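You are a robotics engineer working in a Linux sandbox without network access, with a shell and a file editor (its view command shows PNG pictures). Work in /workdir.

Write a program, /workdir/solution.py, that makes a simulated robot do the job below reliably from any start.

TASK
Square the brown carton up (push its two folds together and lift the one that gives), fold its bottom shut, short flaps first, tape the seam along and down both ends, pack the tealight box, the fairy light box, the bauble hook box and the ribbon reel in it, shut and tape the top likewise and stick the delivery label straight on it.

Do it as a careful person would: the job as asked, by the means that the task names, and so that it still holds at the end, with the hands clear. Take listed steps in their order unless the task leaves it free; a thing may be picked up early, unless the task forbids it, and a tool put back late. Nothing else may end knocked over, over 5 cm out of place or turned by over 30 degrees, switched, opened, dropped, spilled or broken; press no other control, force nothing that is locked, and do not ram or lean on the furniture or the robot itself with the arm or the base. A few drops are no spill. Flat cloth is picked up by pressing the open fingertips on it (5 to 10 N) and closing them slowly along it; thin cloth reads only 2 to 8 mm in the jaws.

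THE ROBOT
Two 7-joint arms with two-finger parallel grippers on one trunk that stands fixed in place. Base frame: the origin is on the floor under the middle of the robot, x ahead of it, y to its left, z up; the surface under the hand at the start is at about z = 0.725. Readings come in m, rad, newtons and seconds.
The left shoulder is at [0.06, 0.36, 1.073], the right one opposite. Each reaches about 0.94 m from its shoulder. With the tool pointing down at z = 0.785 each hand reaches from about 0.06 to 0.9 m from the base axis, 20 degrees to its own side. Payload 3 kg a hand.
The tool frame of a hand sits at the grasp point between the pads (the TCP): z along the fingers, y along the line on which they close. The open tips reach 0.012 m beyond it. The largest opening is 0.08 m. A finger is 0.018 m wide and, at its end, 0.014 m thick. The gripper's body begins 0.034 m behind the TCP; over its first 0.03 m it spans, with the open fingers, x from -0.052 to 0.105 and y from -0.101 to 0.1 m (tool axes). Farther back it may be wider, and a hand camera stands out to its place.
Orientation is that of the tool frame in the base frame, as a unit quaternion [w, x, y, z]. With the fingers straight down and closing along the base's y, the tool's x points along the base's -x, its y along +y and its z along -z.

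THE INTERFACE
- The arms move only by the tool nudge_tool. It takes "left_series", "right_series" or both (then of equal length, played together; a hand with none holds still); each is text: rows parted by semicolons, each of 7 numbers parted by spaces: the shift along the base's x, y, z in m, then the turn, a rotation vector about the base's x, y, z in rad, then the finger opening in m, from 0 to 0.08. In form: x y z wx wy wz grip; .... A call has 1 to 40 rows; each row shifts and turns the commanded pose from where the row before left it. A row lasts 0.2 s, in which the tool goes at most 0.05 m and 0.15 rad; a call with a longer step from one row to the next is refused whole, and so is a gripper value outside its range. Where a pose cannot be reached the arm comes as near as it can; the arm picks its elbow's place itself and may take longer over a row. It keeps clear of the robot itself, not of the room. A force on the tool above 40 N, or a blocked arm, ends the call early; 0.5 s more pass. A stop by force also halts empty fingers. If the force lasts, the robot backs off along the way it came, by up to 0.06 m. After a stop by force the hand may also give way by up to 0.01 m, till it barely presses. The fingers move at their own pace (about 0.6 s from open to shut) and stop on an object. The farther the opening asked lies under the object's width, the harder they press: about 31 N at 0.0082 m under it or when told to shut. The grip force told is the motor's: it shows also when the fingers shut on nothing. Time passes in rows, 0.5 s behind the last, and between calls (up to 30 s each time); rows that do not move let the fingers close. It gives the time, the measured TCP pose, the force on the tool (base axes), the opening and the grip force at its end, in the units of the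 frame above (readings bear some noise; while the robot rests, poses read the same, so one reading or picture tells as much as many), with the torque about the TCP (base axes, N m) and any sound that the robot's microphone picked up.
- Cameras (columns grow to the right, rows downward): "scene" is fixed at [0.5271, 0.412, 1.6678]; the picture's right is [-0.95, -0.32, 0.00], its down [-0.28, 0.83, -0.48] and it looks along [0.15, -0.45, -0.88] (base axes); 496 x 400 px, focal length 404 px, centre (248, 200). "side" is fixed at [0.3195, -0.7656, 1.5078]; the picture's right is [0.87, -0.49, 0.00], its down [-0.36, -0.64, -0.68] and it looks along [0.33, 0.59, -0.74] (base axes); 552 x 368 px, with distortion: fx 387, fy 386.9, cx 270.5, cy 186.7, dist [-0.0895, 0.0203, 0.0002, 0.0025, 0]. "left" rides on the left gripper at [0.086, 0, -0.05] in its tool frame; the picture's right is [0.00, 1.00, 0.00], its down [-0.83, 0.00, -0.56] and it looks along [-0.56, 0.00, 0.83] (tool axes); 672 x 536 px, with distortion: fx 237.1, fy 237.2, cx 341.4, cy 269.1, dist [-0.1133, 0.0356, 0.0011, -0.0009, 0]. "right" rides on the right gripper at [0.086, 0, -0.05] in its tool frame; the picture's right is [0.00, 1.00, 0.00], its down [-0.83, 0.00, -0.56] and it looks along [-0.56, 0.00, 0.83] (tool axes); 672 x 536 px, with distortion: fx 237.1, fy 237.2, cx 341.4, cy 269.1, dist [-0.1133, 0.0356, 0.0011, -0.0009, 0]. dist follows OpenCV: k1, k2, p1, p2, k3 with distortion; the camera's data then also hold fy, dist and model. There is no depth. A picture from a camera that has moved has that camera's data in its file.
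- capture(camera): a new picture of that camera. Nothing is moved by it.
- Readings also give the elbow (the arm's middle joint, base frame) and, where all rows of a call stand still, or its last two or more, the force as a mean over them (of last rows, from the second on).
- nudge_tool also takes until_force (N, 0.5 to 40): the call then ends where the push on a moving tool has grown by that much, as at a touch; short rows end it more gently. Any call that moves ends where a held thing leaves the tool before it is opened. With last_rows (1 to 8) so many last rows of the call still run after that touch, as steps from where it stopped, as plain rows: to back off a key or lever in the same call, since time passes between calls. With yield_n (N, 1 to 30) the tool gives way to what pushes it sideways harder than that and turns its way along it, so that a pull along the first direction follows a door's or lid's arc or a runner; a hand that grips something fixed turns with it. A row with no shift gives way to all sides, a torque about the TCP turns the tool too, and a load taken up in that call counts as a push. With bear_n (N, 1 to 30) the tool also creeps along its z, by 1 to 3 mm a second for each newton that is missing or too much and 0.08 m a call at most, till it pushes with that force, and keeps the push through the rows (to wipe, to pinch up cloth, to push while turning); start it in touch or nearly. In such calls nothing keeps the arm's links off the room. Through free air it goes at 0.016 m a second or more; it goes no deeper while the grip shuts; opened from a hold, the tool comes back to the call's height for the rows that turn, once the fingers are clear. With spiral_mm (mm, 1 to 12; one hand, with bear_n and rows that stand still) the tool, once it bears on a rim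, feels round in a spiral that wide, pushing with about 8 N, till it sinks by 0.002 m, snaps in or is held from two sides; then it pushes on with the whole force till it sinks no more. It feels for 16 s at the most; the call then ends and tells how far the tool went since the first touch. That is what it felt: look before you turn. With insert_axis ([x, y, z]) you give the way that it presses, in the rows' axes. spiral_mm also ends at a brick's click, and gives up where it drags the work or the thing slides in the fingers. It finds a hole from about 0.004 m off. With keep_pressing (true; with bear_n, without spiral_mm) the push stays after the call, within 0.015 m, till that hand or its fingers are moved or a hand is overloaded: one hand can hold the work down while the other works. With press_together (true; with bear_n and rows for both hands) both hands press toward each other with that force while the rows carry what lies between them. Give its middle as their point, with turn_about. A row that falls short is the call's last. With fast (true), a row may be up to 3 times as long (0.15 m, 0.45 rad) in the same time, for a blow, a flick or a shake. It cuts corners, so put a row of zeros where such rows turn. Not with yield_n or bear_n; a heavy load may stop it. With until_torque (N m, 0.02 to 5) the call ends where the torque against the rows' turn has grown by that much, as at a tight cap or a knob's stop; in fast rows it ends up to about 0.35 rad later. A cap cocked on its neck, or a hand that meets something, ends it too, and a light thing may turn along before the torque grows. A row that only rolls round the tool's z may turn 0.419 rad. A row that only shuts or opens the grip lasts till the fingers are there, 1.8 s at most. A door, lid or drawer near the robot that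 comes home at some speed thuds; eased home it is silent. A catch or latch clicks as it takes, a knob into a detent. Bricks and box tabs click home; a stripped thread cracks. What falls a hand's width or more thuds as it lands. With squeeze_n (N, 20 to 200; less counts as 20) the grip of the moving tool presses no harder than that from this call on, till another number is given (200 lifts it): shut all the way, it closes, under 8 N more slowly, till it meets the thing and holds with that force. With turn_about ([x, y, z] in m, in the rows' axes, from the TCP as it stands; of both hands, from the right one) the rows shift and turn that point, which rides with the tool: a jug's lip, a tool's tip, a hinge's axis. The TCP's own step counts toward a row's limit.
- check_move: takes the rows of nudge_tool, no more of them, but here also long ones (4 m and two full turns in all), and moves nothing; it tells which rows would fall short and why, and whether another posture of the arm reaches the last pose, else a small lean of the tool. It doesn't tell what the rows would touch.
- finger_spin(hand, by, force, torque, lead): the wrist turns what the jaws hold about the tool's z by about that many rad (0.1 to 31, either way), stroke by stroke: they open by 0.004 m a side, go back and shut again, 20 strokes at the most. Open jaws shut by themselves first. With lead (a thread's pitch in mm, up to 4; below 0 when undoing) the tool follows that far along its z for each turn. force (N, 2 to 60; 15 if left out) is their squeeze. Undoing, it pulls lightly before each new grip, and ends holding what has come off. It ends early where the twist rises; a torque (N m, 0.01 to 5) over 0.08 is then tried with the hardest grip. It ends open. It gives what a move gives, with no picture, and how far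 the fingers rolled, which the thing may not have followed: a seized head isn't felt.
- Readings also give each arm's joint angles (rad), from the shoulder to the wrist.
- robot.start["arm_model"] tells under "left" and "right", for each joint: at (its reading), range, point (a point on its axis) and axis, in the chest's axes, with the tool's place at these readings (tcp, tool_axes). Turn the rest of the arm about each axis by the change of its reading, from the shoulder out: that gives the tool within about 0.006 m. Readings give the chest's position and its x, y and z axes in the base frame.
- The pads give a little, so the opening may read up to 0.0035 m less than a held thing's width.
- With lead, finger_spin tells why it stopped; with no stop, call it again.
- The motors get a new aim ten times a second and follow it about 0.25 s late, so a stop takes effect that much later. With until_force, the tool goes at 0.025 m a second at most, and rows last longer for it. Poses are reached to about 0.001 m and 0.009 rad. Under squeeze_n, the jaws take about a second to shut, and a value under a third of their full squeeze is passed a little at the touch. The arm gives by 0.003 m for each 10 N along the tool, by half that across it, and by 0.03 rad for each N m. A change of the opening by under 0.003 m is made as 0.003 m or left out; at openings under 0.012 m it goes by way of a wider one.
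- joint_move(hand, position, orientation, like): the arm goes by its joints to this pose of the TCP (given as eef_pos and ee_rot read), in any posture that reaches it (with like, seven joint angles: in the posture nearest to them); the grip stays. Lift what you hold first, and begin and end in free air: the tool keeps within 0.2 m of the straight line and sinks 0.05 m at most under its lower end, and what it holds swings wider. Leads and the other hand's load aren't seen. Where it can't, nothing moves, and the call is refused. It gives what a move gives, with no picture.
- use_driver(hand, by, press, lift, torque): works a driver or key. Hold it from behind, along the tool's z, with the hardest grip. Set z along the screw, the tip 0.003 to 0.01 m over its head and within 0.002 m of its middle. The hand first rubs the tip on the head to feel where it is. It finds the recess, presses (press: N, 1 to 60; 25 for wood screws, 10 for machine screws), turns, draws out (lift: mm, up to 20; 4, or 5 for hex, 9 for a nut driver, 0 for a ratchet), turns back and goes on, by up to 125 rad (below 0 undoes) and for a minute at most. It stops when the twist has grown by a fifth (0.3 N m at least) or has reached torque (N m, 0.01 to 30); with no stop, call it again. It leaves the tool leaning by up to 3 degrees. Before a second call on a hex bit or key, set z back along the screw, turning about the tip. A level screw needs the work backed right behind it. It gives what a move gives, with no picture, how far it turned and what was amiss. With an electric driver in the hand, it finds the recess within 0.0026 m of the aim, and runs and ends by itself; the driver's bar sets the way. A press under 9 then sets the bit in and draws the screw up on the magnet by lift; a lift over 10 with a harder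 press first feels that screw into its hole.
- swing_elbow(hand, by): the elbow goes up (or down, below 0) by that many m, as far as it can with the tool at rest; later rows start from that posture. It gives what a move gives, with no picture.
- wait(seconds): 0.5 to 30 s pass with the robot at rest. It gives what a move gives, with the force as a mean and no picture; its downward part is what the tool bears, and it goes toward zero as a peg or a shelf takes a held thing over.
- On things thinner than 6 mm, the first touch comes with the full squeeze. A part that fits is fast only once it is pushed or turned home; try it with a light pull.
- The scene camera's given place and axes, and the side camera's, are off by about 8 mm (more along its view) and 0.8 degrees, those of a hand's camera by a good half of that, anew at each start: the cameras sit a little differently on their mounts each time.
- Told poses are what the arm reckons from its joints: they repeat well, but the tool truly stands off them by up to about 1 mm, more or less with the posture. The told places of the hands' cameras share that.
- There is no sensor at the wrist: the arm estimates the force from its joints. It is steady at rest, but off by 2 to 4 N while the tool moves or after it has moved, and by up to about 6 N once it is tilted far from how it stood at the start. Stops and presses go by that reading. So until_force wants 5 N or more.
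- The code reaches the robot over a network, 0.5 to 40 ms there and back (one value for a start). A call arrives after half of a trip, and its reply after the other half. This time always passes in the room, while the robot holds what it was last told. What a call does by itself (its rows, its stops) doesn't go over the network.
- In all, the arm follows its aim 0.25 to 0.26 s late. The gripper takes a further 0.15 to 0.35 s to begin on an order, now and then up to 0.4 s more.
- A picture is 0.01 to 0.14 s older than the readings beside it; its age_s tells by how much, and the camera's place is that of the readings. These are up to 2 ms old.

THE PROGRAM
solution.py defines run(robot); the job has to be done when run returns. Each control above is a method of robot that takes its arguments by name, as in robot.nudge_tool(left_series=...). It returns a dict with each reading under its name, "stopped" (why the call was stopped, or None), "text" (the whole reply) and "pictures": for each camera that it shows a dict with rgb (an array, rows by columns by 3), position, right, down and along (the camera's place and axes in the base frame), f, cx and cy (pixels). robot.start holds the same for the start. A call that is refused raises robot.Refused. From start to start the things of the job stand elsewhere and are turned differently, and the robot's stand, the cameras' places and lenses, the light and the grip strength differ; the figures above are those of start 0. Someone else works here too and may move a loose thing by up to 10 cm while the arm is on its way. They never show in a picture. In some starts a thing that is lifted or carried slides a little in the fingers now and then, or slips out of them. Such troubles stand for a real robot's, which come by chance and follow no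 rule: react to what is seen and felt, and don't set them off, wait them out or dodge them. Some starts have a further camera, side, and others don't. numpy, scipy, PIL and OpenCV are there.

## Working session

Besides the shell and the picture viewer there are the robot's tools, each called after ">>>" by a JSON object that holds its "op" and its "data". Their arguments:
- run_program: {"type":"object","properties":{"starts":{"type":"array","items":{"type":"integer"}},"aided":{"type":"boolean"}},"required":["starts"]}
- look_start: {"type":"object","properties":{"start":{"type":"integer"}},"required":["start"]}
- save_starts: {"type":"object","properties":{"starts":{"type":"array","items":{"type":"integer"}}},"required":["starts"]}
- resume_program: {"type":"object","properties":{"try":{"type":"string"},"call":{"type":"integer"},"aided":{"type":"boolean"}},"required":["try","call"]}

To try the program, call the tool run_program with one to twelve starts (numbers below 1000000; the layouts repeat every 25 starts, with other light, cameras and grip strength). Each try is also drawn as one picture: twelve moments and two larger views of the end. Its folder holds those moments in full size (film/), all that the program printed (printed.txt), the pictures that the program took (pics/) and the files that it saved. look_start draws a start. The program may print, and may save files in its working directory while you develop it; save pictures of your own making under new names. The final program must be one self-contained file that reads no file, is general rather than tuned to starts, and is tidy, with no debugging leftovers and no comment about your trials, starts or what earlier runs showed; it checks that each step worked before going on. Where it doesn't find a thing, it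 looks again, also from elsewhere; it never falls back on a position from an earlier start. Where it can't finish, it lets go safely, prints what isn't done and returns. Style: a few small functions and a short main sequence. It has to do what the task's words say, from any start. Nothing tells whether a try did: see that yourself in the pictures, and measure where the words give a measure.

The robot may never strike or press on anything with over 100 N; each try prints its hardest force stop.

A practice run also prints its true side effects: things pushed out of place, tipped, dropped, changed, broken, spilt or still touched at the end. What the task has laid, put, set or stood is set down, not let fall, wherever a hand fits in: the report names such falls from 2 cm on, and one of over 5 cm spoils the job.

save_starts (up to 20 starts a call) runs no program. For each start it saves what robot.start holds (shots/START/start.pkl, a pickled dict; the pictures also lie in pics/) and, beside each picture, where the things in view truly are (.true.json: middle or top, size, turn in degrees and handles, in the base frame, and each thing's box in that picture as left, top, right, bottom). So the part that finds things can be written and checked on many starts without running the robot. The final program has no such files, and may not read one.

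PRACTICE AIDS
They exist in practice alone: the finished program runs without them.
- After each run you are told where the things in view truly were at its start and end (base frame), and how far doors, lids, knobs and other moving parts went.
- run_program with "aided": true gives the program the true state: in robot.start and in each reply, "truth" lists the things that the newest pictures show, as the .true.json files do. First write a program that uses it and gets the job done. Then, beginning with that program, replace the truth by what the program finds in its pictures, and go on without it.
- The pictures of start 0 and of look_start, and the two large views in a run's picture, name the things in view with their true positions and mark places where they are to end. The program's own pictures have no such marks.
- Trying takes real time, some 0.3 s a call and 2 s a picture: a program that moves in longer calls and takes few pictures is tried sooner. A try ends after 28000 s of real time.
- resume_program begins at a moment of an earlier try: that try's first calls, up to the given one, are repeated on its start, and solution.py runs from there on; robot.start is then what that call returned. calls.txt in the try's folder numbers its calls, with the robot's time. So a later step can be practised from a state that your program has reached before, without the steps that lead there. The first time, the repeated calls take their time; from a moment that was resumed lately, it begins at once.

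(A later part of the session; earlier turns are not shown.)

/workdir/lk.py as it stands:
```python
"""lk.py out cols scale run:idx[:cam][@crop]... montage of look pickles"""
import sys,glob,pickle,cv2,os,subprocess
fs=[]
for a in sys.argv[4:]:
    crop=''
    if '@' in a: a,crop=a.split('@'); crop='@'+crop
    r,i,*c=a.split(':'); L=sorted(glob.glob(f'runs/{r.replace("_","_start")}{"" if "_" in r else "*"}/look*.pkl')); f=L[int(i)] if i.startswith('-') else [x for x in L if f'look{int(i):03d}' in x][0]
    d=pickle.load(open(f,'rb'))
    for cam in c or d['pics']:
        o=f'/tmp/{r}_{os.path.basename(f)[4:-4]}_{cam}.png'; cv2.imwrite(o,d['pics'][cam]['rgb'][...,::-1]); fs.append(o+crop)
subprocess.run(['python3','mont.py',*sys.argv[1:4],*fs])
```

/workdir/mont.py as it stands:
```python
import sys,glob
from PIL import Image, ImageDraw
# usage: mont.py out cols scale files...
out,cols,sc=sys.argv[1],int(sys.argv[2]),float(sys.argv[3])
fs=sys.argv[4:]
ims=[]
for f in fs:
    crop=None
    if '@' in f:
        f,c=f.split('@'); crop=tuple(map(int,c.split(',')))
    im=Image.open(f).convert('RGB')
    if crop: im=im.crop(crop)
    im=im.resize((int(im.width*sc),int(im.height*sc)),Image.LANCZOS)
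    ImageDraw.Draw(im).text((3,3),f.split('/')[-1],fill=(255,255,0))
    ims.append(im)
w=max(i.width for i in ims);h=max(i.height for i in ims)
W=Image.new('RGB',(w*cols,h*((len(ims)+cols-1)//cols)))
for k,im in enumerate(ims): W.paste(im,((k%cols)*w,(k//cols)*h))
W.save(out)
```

>>> {"op": "run_program", "data": {"starts": [9,10,22,6]}}

```text
start 9: the program ran to its end; ended at 178 s after 97 calls; force stops 0; side effects: none; picture: runs/060_start9/film.png
truly, at the start (base frame, m): brown carton middle [0.701, -0.12, 0.727], turned -90.0 degrees; tealight box middle [0.596, 0.233, 0.743], turned -2.0 degrees; brown carton inside top [0.656, -0.12, 0.803], turned -90.0 degrees; fairy light box middle [0.793, 0.208, 0.745], turned -32.0 degrees; bauble hook box middle [0.687, 0.152, 0.737], turned -144.0 degrees; ribbon reel middle [0.883, -0.035, 0.74], turned -20.0 degrees; delivery label middle [0.801, -0.645, 0.8], turned -90.0 degrees; brown carton left bottom flap middle [0.616, -0.085, 0.733], turned to 0.0 degrees (shut 90.0, open 0.0); brown carton back bottom flap middle [0.612, -0.27, 0.736], turned to 0.0 degrees (shut 90.0, open 0.0); brown carton left wall middle [0.701, -0.085, 0.733], turned to 2.0 degrees (shut 90.0, open 0.0); brown carton back wall middle [0.701, -0.27, 0.736], turned to 178.0 degrees (shut 90.0, open 0.0); brown carton front bottom flap middle [0.612, -0.12, 0.727], turned to 0.0 degrees (shut 90.0, open 0.0); brown carton left top flap middle [0.786, -0.085, 0.733], turned to 0.0 degrees (shut 90.0, open 0.0); red tape gun middle [0.725, -0.483, 0.754], turned 5.0 degrees; brown carton back top flap middle [0.79, -0.27, 0.736], turned to 0.0 degrees (shut 90.0, open 0.0); brown carton front top flap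 middle [0.79, -0.12, 0.727], turned to 0.0 degrees (shut 90.0, open 0.0)
truly, at the end (base frame, m): brown carton middle [0.701, -0.12, 0.727], turned -90.0 degrees; tealight box middle [0.596, 0.233, 0.743], turned -2.0 degrees; brown carton inside top [0.656, -0.12, 0.803], turned -90.0 degrees; fairy light box middle [0.793, 0.208, 0.745], turned -32.0 degrees; bauble hook box middle [0.687, 0.152, 0.737], turned -144.0 degrees; ribbon reel middle [0.883, -0.035, 0.74], turned -20.0 degrees; delivery label middle [0.801, -0.645, 0.8], turned -90.0 degrees; red tape gun middle [0.718, -0.532, 0.771], turned 7.0 degrees; label feeder middle [0.827, -0.645, 0.762], turned -90.0 degrees; brown carton right bottom flap middle [0.616, -0.305, 0.729], turned to -0.0 degrees (shut 90.0, open 0.0); brown carton right wall middle [0.701, -0.305, 0.729], turned to 2.0 degrees (shut 90.0, open 0.0); brown carton back bottom flap middle [0.612, -0.27, 0.736], turned to 0.0 degrees (shut 90.0, open 0.0); brown carton back wall middle [0.701, -0.27, 0.736], turned to 178.0 degrees (shut 90.0, open 0.0); wooden gift tray middle [0.706, 0.64, 0.74], turned -90.0 degrees; brown carton right top flap middle [0.786, -0.305, 0.729], turned to -0.0 degrees (shut 90.0, open 0.0); brown carton back top flap middle [0.79, -0.27, 0.736], turned to 0.0 degrees (shut 90.0, open 0.0)
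truly, parts that move: brown carton left bottom flap turns from 90 (shut) to 0 (open) degrees: 0 at the start, 0 to 0 on the way, 0 at the end; brown carton back bottom flap turns from 90 (shut) to 0 (open) degrees: 0 at the start, 0 to 0 on the way, 0 at the end; brown carton left wall turns from 90 (shut) to 0 (open) degrees: 2 at the start, 2 to 2 on the way, 2 at the end; brown carton back wall turns from 90 (shut) to 0 (open) degrees: 178 at the start, 178 to 178 on the way, 178 at the end; brown carton front bottom flap turns from 90 (shut) to 0 (open) degrees: 0 at the start, 0 to 0 on the way, 0 at the end; brown carton left top flap turns from 90 (shut) to 0 (open) degrees: 0 at the start, 0 to 0 on the way, 0 at the end; brown carton back top flap turns from 90 (shut) to 0 (open) degrees: 0 at the start, 0 to 0 on the way, 0 at the end; brown carton front top flap turns from 90 (shut) to 0 (open) degrees: 0 at the start, 0 to 0 on the way, 0 at the end
Trouble: the tape gun is not found
Not done experiment

start 10: the program ran to its end; ended at 174 s after 94 calls; force stops 0; side effects: none; picture: runs/060_start10/film.png
truly, at the start (base frame, m): brown carton middle [0.701, -0.12, 0.727], turned -90.0 degrees; tealight box middle [0.582, 0.083, 0.743], turned -46.0 degrees; brown carton inside top [0.656, -0.12, 0.803], turned -90.0 degrees; fairy light box middle [0.77, 0.295, 0.745], turned 66.0 degrees; bauble hook box middle [0.895, -0.08, 0.737], turned 174.0 degrees; ribbon reel middle [0.888, 0.175, 0.74], turned 135.0 degrees; delivery label middle [0.801, -0.645, 0.8], turned -90.0 degrees; brown carton back bottom flap middle [0.612, -0.27, 0.736], turned to 0.0 degrees (shut 90.0, open 0.0); brown carton front bottom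 flap middle [0.612, -0.12, 0.727], turned to 0.0 degrees (shut 90.0, open 0.0); brown carton back wall middle [0.701, -0.27, 0.736], turned to 178.0 degrees (shut 90.0, open 0.0); brown carton right wall middle [0.701, -0.305, 0.729], turned to 2.0 degrees (shut 90.0, open 0.0); brown carton left bottom flap middle [0.616, -0.085, 0.733], turned to 0.0 degrees (shut 90.0, open 0.0); brown carton left wall middle [0.701, -0.085, 0.733], turned to 2.0 degrees (shut 90.0, open 0.0); brown carton back top flap middle [0.79, -0.27, 0.736], turned to 0.0 degrees (shut 90.0, open 0.0); red tape gun middle [0.725, -0.483, 0.754], turned 5.0 degrees; brown carton left top flap middle [0.786, -0.085, 0.733], turned to 0.0 degrees (shut 90.0, open 0.0)
truly, at the end (base frame, m): brown carton middle [0.701, -0.12, 0.727], turned -90.0 degrees; tealight box middle [0.582, 0.083, 0.743], turned -46.0 degrees; brown carton inside top [0.656, -0.12, 0.803], turned -90.0 degrees; fairy light box middle [0.77, 0.295, 0.745], turned 66.0 degrees; bauble hook box middle [0.895, -0.08, 0.737], turned 174.0 degrees; ribbon reel middle [0.888, 0.175, 0.74], turned 135.0 degrees; delivery label middle [0.801, -0.645, 0.8], turned -90.0 degrees; red tape gun middle [0.717, -0.532, 0.77], turned 9.0 degrees; label feeder middle [0.827, -0.645, 0.762], turned -90.0 degrees; brown carton right bottom flap middle [0.616, -0.305, 0.729], turned to -0.0 degrees (shut 90.0, open 0.0); brown carton right wall middle [0.701, -0.305, 0.729], turned to 2.0 degrees (shut 90.0, open 0.0); brown carton back bottom flap middle [0.612, -0.27, 0.736], turned to 0.0 degrees (shut 90.0, open 0.0); brown carton back wall middle [0.701, -0.27, 0.736], turned to 178.0 degrees (shut 90.0, open 0.0); wooden gift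 tray middle [0.706, 0.64, 0.74], turned -90.0 degrees; brown carton right top flap middle [0.786, -0.305, 0.729], turned to -0.0 degrees (shut 90.0, open 0.0); brown carton back top flap middle [0.79, -0.27, 0.736], turned to 0.0 degrees (shut 90.0, open 0.0)
truly, parts that move: brown carton back bottom flap turns from 90 (shut) to 0 (open) degrees: 0 at the start, 0 to 0 on the way, 0 at the end; brown carton front bottom flap turns from 90 (shut) to 0 (open) degrees: 0 at the start, 0 to 0 on the way, 0 at the end; brown carton back wall turns from 90 (shut) to 0 (open) degrees: 178 at the start, 178 to 178 on the way, 178 at the end; brown carton right wall turns from 90 (shut) to 0 (open) degrees: 2 at the start, 2 to 2 on the way, 2 at the end; brown carton left bottom flap turns from 90 (shut) to 0 (open) degrees: 0 at the start, 0 to 0 on the way, 0 at the end; brown carton left wall turns from 90 (shut) to 0 (open) degrees: 2 at the start, 2 to 2 on the way, 2 at the end; brown carton back top flap turns from 90 (shut) to 0 (open) degrees: 0 at the start, 0 to 0 on the way, 0 at the end; brown carton left top flap turns from 90 (shut) to 0 (open) degrees: 0 at the start, 0 to 0 on the way, 0 at the end
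Trouble: the tape gun is not found
Not done experiment

start 22: the program ran to its end; ended at 344 s after 172 calls; force stops 1, the hardest at 40 N; side effects: none; picture: runs/060_start22/film.png
truly, at the start (base frame, m): brown carton middle [0.719, -0.097, 0.727], turned -90.0 degrees; tealight box middle [0.639, 0.17, 0.743], turned 5.0 degrees; brown carton inside top [0.675, -0.097, 0.803], turned -90.0 degrees; fairy light box middle [0.721, 0.093, 0.745], turned 3.0 degrees; bauble hook box middle [0.902, 0.09, 0.737], turned 151.0 degrees; ribbon reel middle [0.601, 0.064, 0.74], turned -159.0 degrees; delivery label middle [0.798, -0.657, 0.8], turned -101.0 degrees; brown carton back bottom flap middle [0.631, -0.247, 0.736], turned to 0.0 degrees (shut 90.0, open 0.0); brown carton back wall middle [0.72, -0.247, 0.736], turned to 178.0 degrees (shut 90.0, open 0.0); brown carton front bottom flap middle [0.631, -0.097, 0.727], turned to 0.0 degrees (shut 90.0, open 0.0); brown carton back top flap middle [0.809, -0.246, 0.736], turned to 0.0 degrees (shut 90.0, open 0.0); brown carton left bottom flap middle [0.634, -0.062, 0.733], turned to 0.0 degrees (shut 90.0, open 0.0); red tape gun middle [0.757, -0.479, 0.754], turned 0.0 degrees; brown carton left wall middle [0.719, -0.062, 0.733], turned to 2.0 degrees (shut 90.0, open 0.0); brown carton front top flap middle [0.808, -0.096, 0.727], turned to 0.0 degrees (shut 90.0, open 0.0); brown carton left top flap middle [0.804, -0.061, 0.733], turned to 0.0 degrees (shut 90.0, open 0.0)
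truly, at the end (base frame, m): brown carton middle [0.719, -0.097, 0.727], turned -90.0 degrees; tealight box middle [0.639, 0.17, 0.743], turned 5.0 degrees; brown carton inside top [0.675, -0.097, 0.803], turned -90.0 degrees; fairy light box middle [0.721, 0.093, 0.745], turned 3.0 degrees; bauble hook box middle [0.902, 0.09, 0.737], turned 151.0 degrees; ribbon reel middle [0.601, 0.064, 0.74], turned -159.0 degrees; delivery label middle [0.798, -0.657, 0.8], turned -101.0 degrees; red tape gun middle [0.706, -0.589, 0.774], turned 19.0 degrees; label feeder middle [0.824, -0.662, 0.762], turned -101.0 degrees; brown carton right bottom flap middle [0.635, -0.282, 0.729], turned to -0.0 degrees (shut 90.0, open 0.0); brown carton right wall middle [0.72, -0.282, 0.729], turned to 2.0 degrees (shut 90.0, open 0.0); wooden gift tray middle [0.706, 0.64, 0.74], turned -90.0 degrees; brown carton back bottom flap middle [0.631, -0.247, 0.736], turned to 0.0 degrees (shut 90.0, open 0.0); brown carton back wall middle [0.72, -0.247, 0.736], turned to 178.0 degrees (shut 90.0, open 0.0); brown carton right top flap middle [0.805, -0.282, 0.729], turned to -0.0 degrees (shut 90.0, open 0.0); brown carton back top flap middle [0.809, -0.246, 0.736], turned to 0.0 degrees (shut 90.0, open 0.0)
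truly, parts that move: brown carton back bottom flap turns from 90 (shut) to 0 (open) degrees: 0 at the start, 0 to 0 on the way, 0 at the end; brown carton back wall turns from 90 (shut) to 0 (open) degrees: 178 at the start, 178 to 178 on the way, 178 at the end; brown carton front bottom flap turns from 90 (shut) to 0 (open) degrees: 0 at the start, 0 to 0 on the way, 0 at the end; brown carton back top flap turns from 90 (shut) to 0 (open) degrees: 0 at the start, 0 to 0 on the way, 0 at the end; brown carton left bottom flap turns from 90 (shut) to 0 (open) degrees: 0 at the start, 0 to 0 on the way, 0 at the end; brown carton left wall turns from 90 (shut) to 0 (open) degrees: 2 at the start, 2 to 2 on the way, 2 at the end; brown carton front top flap turns from 90 (shut) to 0 (open) degrees: 0 at the start, 0 to 0 on the way, 0 at the end; brown carton left top flap turns from 90 (shut) to 0 (open) degrees: 0 at the start, 0 to 0 on the way, 0 at the end
Trouble: stopped in row 10 (right hand): the force on the tool passed its limit at 40 N (the readings are from
Not done experiment

start 6: the program ran to its end; ended at 294 s after 160 calls; force stops 0; side effects: none; picture: runs/060_start6/film.png
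truly, at the start (base frame, m): brown carton middle [0.658, -0.133, 0.727], turned -73.0 degrees; tealight box middle [0.807, 0.057, 0.743], turned -30.0 degrees; brown carton inside top [0.615, -0.146, 0.803], turned -73.0 degrees; fairy light box middle [0.632, 0.069, 0.745], turned 159.0 degrees; bauble hook box middle [0.884, -0.114, 0.737], turned 89.0 degrees; ribbon reel middle [0.679, 0.211, 0.74], turned -162.0 degrees; delivery label middle [0.836, -0.655, 0.8], turned -124.0 degrees; brown carton back bottom flap middle [0.616, -0.302, 0.736], turned to 0.0 degrees (shut 90.0, open 0.0); brown carton front bottom flap middle [0.573, -0.159, 0.727], turned to 0.0 degrees (shut 90.0, open 0.0); brown carton back wall middle [0.701, -0.277, 0.736], turned to 178.0 degrees (shut 90.0, open 0.0); brown carton left bottom flap middle [0.566, -0.124, 0.733], turned to 0.0 degrees (shut 90.0, open 0.0); brown carton left wall middle [0.648, -0.099, 0.733], turned to 2.0 degrees (shut 90.0, open 0.0); brown carton back top flap middle [0.786, -0.251, 0.736], turned to 0.0 degrees (shut 90.0, open 0.0); red tape gun middle [0.74, -0.477, 0.754], turned 3.0 degrees; brown carton front top flap middle [0.743, -0.108, 0.727], turned to 0.0 degrees (shut 90.0, open 0.0); brown carton left top flap middle [0.729, -0.075, 0.733], turned to 0.0 degrees (shut 90.0, open 0.0)
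truly, at the end (base frame, m): brown carton middle [0.658, -0.133, 0.727], turned -73.0 degrees; tealight box middle [0.807, 0.057, 0.743], turned -30.0 degrees; brown carton inside top [0.615, -0.145, 0.804], turned -73.0 degrees; fairy light box middle [0.632, 0.069, 0.745], turned 159.0 degrees; bauble hook box middle [0.884, -0.114, 0.737], turned 89.0 degrees; ribbon reel middle [0.679, 0.211, 0.74], turned -162.0 degrees; delivery label middle [0.836, -0.655, 0.8], turned -124.0 degrees; red tape gun middle [0.74, -0.476, 0.754], turned 3.0 degrees; brown carton right bottom flap middle [0.63, -0.334, 0.729], turned to 0.0 degrees (shut 90.0, open 0.0); brown carton right wall middle [0.711, -0.31, 0.729], turned to 2.0 degrees (shut 90.0, open 0.0); brown carton back bottom flap middle [0.616, -0.302, 0.736], turned to 0.0 degrees (shut 90.0, open 0.0); brown carton back wall middle [0.701, -0.276, 0.736], turned to 178.0 degrees (shut 90.0, open 0.0); label feeder middle [0.858, -0.669, 0.762], turned -124.0 degrees; brown carton right top flap middle [0.792, -0.285, 0.729], turned to 0.0 degrees (shut 90.0, open 0.0); brown carton back top flap middle [0.786, -0.251, 0.736], turned to 0.0 degrees (shut 90.0, open 0.0); brown carton front bottom flap middle [0.573, -0.158, 0.727], turned to -0.0 degrees (shut 90.0, open 0.0)
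truly, parts that move: brown carton back bottom flap turns from 90 (shut) to 0 (open) degrees: 0 at the start, 0 to 0 on the way, 0 at the end; brown carton front bottom flap turns from 90 (shut) to 0 (open) degrees: 0 at the start, 0 to 0 on the way, -0 at the end; brown carton back wall turns from 90 (shut) to 0 (open) degrees: 178 at the start, 178 to 178 on the way, 178 at the end; brown carton left bottom flap turns from 90 (shut) to 0 (open) degrees: 0 at the start, 0 to 0.1 on the way, 0.1 at the end; brown carton left wall turns from 90 (shut) to 0 (open) degrees: 2 at the start, 2 to 2 on the way, 2 at the end; brown carton back top flap turns from 90 (shut) to 0 (open) degrees: 0 at the start, 0 to 0 on the way, 0 at the end; brown carton front top flap turns from 90 (shut) to 0 (open) degrees: 0 at the start, -0.1 to 0 on the way, -0 at the end; brown carton left top flap turns from 90 (shut) to 0 (open) degrees: 0 at the start, 0 to 0.1 on the way, 0.1 at the end
```

```bash
cd /workdir && for s in 9 22 6; do echo "--- $s"; grep -v 'sight \(carton\|label\|teal\|fairy\|baub\|ribb\)' runs/060_start$s/log.txt | cut -c1-170 | awk 'NR>4' | grep -v 'sight tape gun 1 1\.[4-9]' | head -48; done
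```

```text
--- 9
DRAG A12 True 0.0032 [-2.6  0.6  7.1] [-1.9  1.   7.5] 0.04 [ 0.038 -0.001 -0.811]
DRAG A35 True 0.0063 [-0.5 -2.2  7.3] [3.2 0.3 5.1] -0.04 [-0.039  0.002  0.176]
DRAG B35 True 0.0015 [-2.   1.4  5.9] [3.4 0.2 4.8] -0.04 [-0.037  0.001  1.074]
DRAG A12 True 0.0033 [-1.8  0.7  7.2] [-3.5  0.2  7.3] 0.04 [ 0.04   0.    -1.236]
   sight tape gun 1 1.33 [ 0.7624 -0.4704  4.5279] 
   picked tape gun 0.022 0.022
   hanging 0.022 [ 1.5 -0.1 -4.8] [-0.17, -0.02, 0.06]
   laid 0.022 [-0.4  0.8 -0.2] [-0.47, -0.37, 0.15] 
   untangle right [-2.176, -0.592, 1.728, 1.868, 0.623, 1.236, -0.642]
   sight tape gun 8 0.43 [  0.7527  -0.5324 -12.0417] 
   sight tape gun 8 0.38 [  0.7901  -0.5878 118.3574] 
   sight tape gun 8 0.44 [ 0.7569 -0.5453 -4.9243] 
   sight tape gun 8 0.5 [ 0.7468 -0.5508 -5.9008] 
   sight tape gun 8 0.51 [ 0.753  -0.5552 -6.5649] 
   sight tape gun 14 0.42 [  0.7599  -0.5344 -12.3922] 
   sight tape gun 14 0.45 [ 0.7575 -0.551   1.6025] 
   sight tape gun 14 0.44 [ 0.7566 -0.5439 -3.5675] 
   sight tape gun 14 0.5 [ 0.7543 -0.551  -5.185 ] 
   sight tape gun 14 0.5 [ 0.7543 -0.551  -5.185 ] 
The tape gun is not to be seen on the table.
LIE 3 None
Trouble: the tape gun is not found
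   ['attempt:1650', 'experiment:1740', 'tidy_gun:1483', 'require:33'] 162.7
Not done experiment
--- 22
DRAG A12 True 0.0033 [-5.1  0.2 11.1] [-3.3  0.2  8. ] 0.04 [ 0.041 -0.001 -2.508]
DRAG A35 True 0.0067 [-1.8  2.   7.7] [4.  0.  5.7] -0.04 [-0.036  0.001  4.744]
DRAG B35 True 0.0014 [-0.3  3.5  7.4] [3.9 1.4 8.3] -0.04 [-0.039 -0.     0.866]
DRAG A12 True 0.0033 [-3.4 -0.1  8.6] [-5.4 -0.6 10.1] 0.04 [ 0.037 -0.001 -1.06 ]
   picked tape gun 0.0219 0.022
   hanging 0.0219 [-0.4  0.7 -4.7] [-0.14, -0.14, -0.1]
   laid 0.0224 [-1.5  5.7  4.1] [0.06, -0.22, 0.8] 
   sight tape gun 8 0.46 [  0.7909  -0.5375 -20.7298] 
   sight tape gun 8 0.76 [ 0.7894 -0.5387  1.1012] 
   sight tape gun 8 0.31 [  0.8028  -0.5928 128.7175] 
   sight tape gun 8 0.33 [  0.7815  -0.551  -12.3656] 
   sight tape gun 8 0.77 [ 0.7893 -0.539   0.9708] 
LIE 1 [ 0.78934585 -0.53900935  0.97080993]
   sight tape gun 1 1.0 [ 0.7905 -0.5379  2.5368] 
   sight tape gun 1 1.03 [ 0.783  -0.5417  2.6125] 
   picked tape gun 0.0219 0.022
   hanging 0.0219 [-1.1  0.5 -4.2] [-0.27, -0.27, 0.01]
   laid 0.0219 [ 2.  -1.   0.3] [-0.12, -0.01, -0.06] 
   sight tape gun 8 1.75 [ 0.7938 -0.4761  0.1157] 
   sight tape gun 8 1.74 [ 0.7933 -0.4761  0.1576] 
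   at gun [-2.2  0.6  2.5] (array([-0.4, -0.7,  1.1]), array([-0.4, -0.9,  0.1]))
   gun 0.0219 38.5 (array([-0.8, -0.5, -0.4]), array([-0.8, -0.7, -1.8]))
   untangle right [0.688, 0.269, -1.002, 1.897, 0.257, 1.108, -0.41]
   sight tape gun 8 0.61 [ 0.7128 -0.4734 11.8276] 
   sight tape gun 8 0.61 [   0.7226   -0.493  -194.1576] 
   sight tape gun 8 1.39 [ 0.7165 -0.4906 17.1014] 
   sight tape gun 8 0.9 [ 0.7151 -0.4906 18.3117] 
   sight tape gun 8 1.39 [ 0.7162 -0.4906 17.135 ] 
LIE -1 2 [ 0.7161739  -0.49064694 17.13497657]
   drag 2 [ 0.71761841 -0.49126244 16.24630133] [ 0.02238136 -0.07680543  0.        ] [  3. -12.   0. 196.]
   dragged [-2.9 -1.2 12.6]
   sight tape gun 8 0.65 [ 0.7179 -0.4951 14.6127] 
   sight tape gun 8 0.34 [  0.9576  -0.6671 -62.4621] 
   sight tape gun 8 1.37 [ 0.723  -0.5162 17.0054] 
   sight tape gun 8 0.92 [ 0.722  -0.5161 18.0618] 
   sight tape gun 8 1.38 [ 0.7227 -0.5162 16.9941] 
   sight tape gun 1 1.39 [ 0.7246 -0.5168 15.6386] 
   drag 2 [ 0.72456823 -0.51681736 15.6386089 ] [ 0.0215655  -0.07703849  0.        ] [  3. -12.   0. 196.]
Trouble: stopped in row 10 (right hand): the force on the tool passed its limit at 40 N (the readings are from after the stop); the commanded pose is now the measured one
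   ['attempt:1650', 'experiment:1747', 'tidy_gun:1497', 'drag_gun:1456', 'shift:183', 'move:179', 'require:33'] 331.3
Not done experiment
--- 6
DRAG A12 True 0.0032 [-4.6  1.3  6.7] [-4.8 -0.3  6.6] 0.04 [ 0.039 -0.002 -1.704]
DRAG A35 True 0.0066 [-5.2  2.1  7.7] [ 0.2 -0.4  6.6] -0.04 [-0.039  0.     0.263]
DRAG B35 True 0.0014 [-5.8 -2.   5.6] [-0.1  0.6  4.5] -0.04 [-0.037  0.002  1.471]
DRAG A12 True 0.0034 [-3.9 -1.3  9.1] [-3.5  0.5  8.2] 0.04 [ 0.039 -0.    -1.884]
   sight tape gun 1 1.25 [ 0.7772 -0.4664  1.1078] 
   picked tape gun 0.022 0.022
   hanging 0.0219 [-1.6  0.6 -4.9] [0.06, -0.38, 0.11]
   laid 0.0219 [-2.2 -1.   0.8] [0.16, -0.69, 0.22] 
   sight tape gun 8 0.33 [  0.665   -0.5081 135.8713] 
   sight tape gun 8 0.34 [   0.6477   -0.5281 -154.8734] 
   sight tape gun 8 0.24 [  0.7766  -0.5763 -23.6226] 
   sight tape gun 8 0.3 [  0.7748  -0.5629 -14.5136] 
   sight tape gun 8 0.34 [   0.6477   -0.5281 -154.8734] 
   sight tape gun 14 0.29 [ 0.6612 -0.5058 -3.7426] 
   sight tape gun 14 0.73 [ 0.7802 -0.5452  1.163 ] 
   sight tape gun 14 0.28 [   0.6182   -0.5111 -178.4403] 
   sight tape gun 14 0.33 [ 0.7677 -0.5479 -9.1284] 
   sight tape gun 14 0.75 [ 0.7809 -0.5432  2.147 ] 
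LIE 1 [ 0.78092577 -0.54319065  2.14695965]
   sight tape gun 1 0.93 [ 0.7761 -0.5453  2.3536] 
   sight tape gun 1 1.09 [ 0.7703 -0.5488  2.7477] 
   picked tape gun 0.022 0.022
   hanging 0.0219 [-3.5  1.1 -4.7] [-0.04, -0.69, -0.03]
   laid 0.0219 [-0.1 -1.9 -2.5] [0.08, -0.41, 0.0] 
   sight tape gun 8 1.77 [ 0.7789 -0.4697  2.0126] 
   sight tape gun 8 1.76 [ 0.7786 -0.4695  2.1122] 
   at gun [-3.8 -0.8  1.7] (array([-0.6, -0.1,  0.5]), array([-0.6, -0.2, -0.5]))
   gun 0.0219 45.3 (array([-0.2, -0.3, -0.5]), array([-0.2, -0.5, -0.7]))
   untangle right [-1.045, 0.229, 0.864, 1.901, -0.192, 1.098, -0.105]
   sight tape gun 8 1.76 [ 0.7442 -0.4173  5.3879] 
   sight tape gun 8 1.77 [ 0.7443 -0.4167  5.67  ] 
LIE 1 0 [ 0.74430063 -0.41669398  5.67003305]
   at gun [-2.   0.9  0.7] (array([-0.4, -0.8,  0.4]), array([-0.4, -1.2,  0.2]))
   gun 0.0219 45.3 (array([-0.7, -0.5, -0.9]), array([-0.7, -0.5, -2.5]))
   gun back 0.0219 [-1.7  1.4 -4.9] (array([ 0.3, -0.7, -0.6]), array([ 0.4, -0.6, -0.6])) 
== end call 160 t=293.7
```

```bash
cd /workdir && ls runs/060_start22/film | head -20; tail -32 runs/060_start22/calls.txt | cut -c1-150 | grep -v capture; ls runs/060_start22 | grep drag; python3 lk.py /tmp/a.png 2 0.9 $(ls runs/060_start22 | grep drag | sed 's/look0*\([0-9]*\)_.*/060_22:\1/'); python3 mont.py /tmp/b.png 2 1 $(ls runs/060_start22/film/* | tail -4)
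```

```text
00_0s.png
01_26s.png
02_43s.png
03_60s.png
04_76s.png
05_97s.png
06_127s.png
07_167s.png
08_211s.png
09_252s.png
10_301s.png
11_344s.png
142 277.9 s nudge_tool
143 279.7 s nudge_tool
144 280.4 s nudge_tool
145 282.9 s nudge_tool
146 284.3 s nudge_tool
147 290.8 s nudge_tool
148 293.3 s nudge_tool
151 296.6 s nudge_tool
154 300.7 s nudge_tool
157 306.5 s nudge_tool
160 317.8 s nudge_tool
161 318.6 s check_move
162 325.1 s nudge_tool
164 326.3 s nudge_tool
165 328.0 s nudge_tool
166 328.7 s nudge_tool
167 331.3 s nudge_tool
168 332.8 s wait
169 333.9 s nudge_tool
170 335.6 s nudge_tool
171 337.4 s nudge_tool
172 344.5 s nudge_tool
look051_drag_gun_approach.pkl
look060_drag_gun_approach.pkl
```

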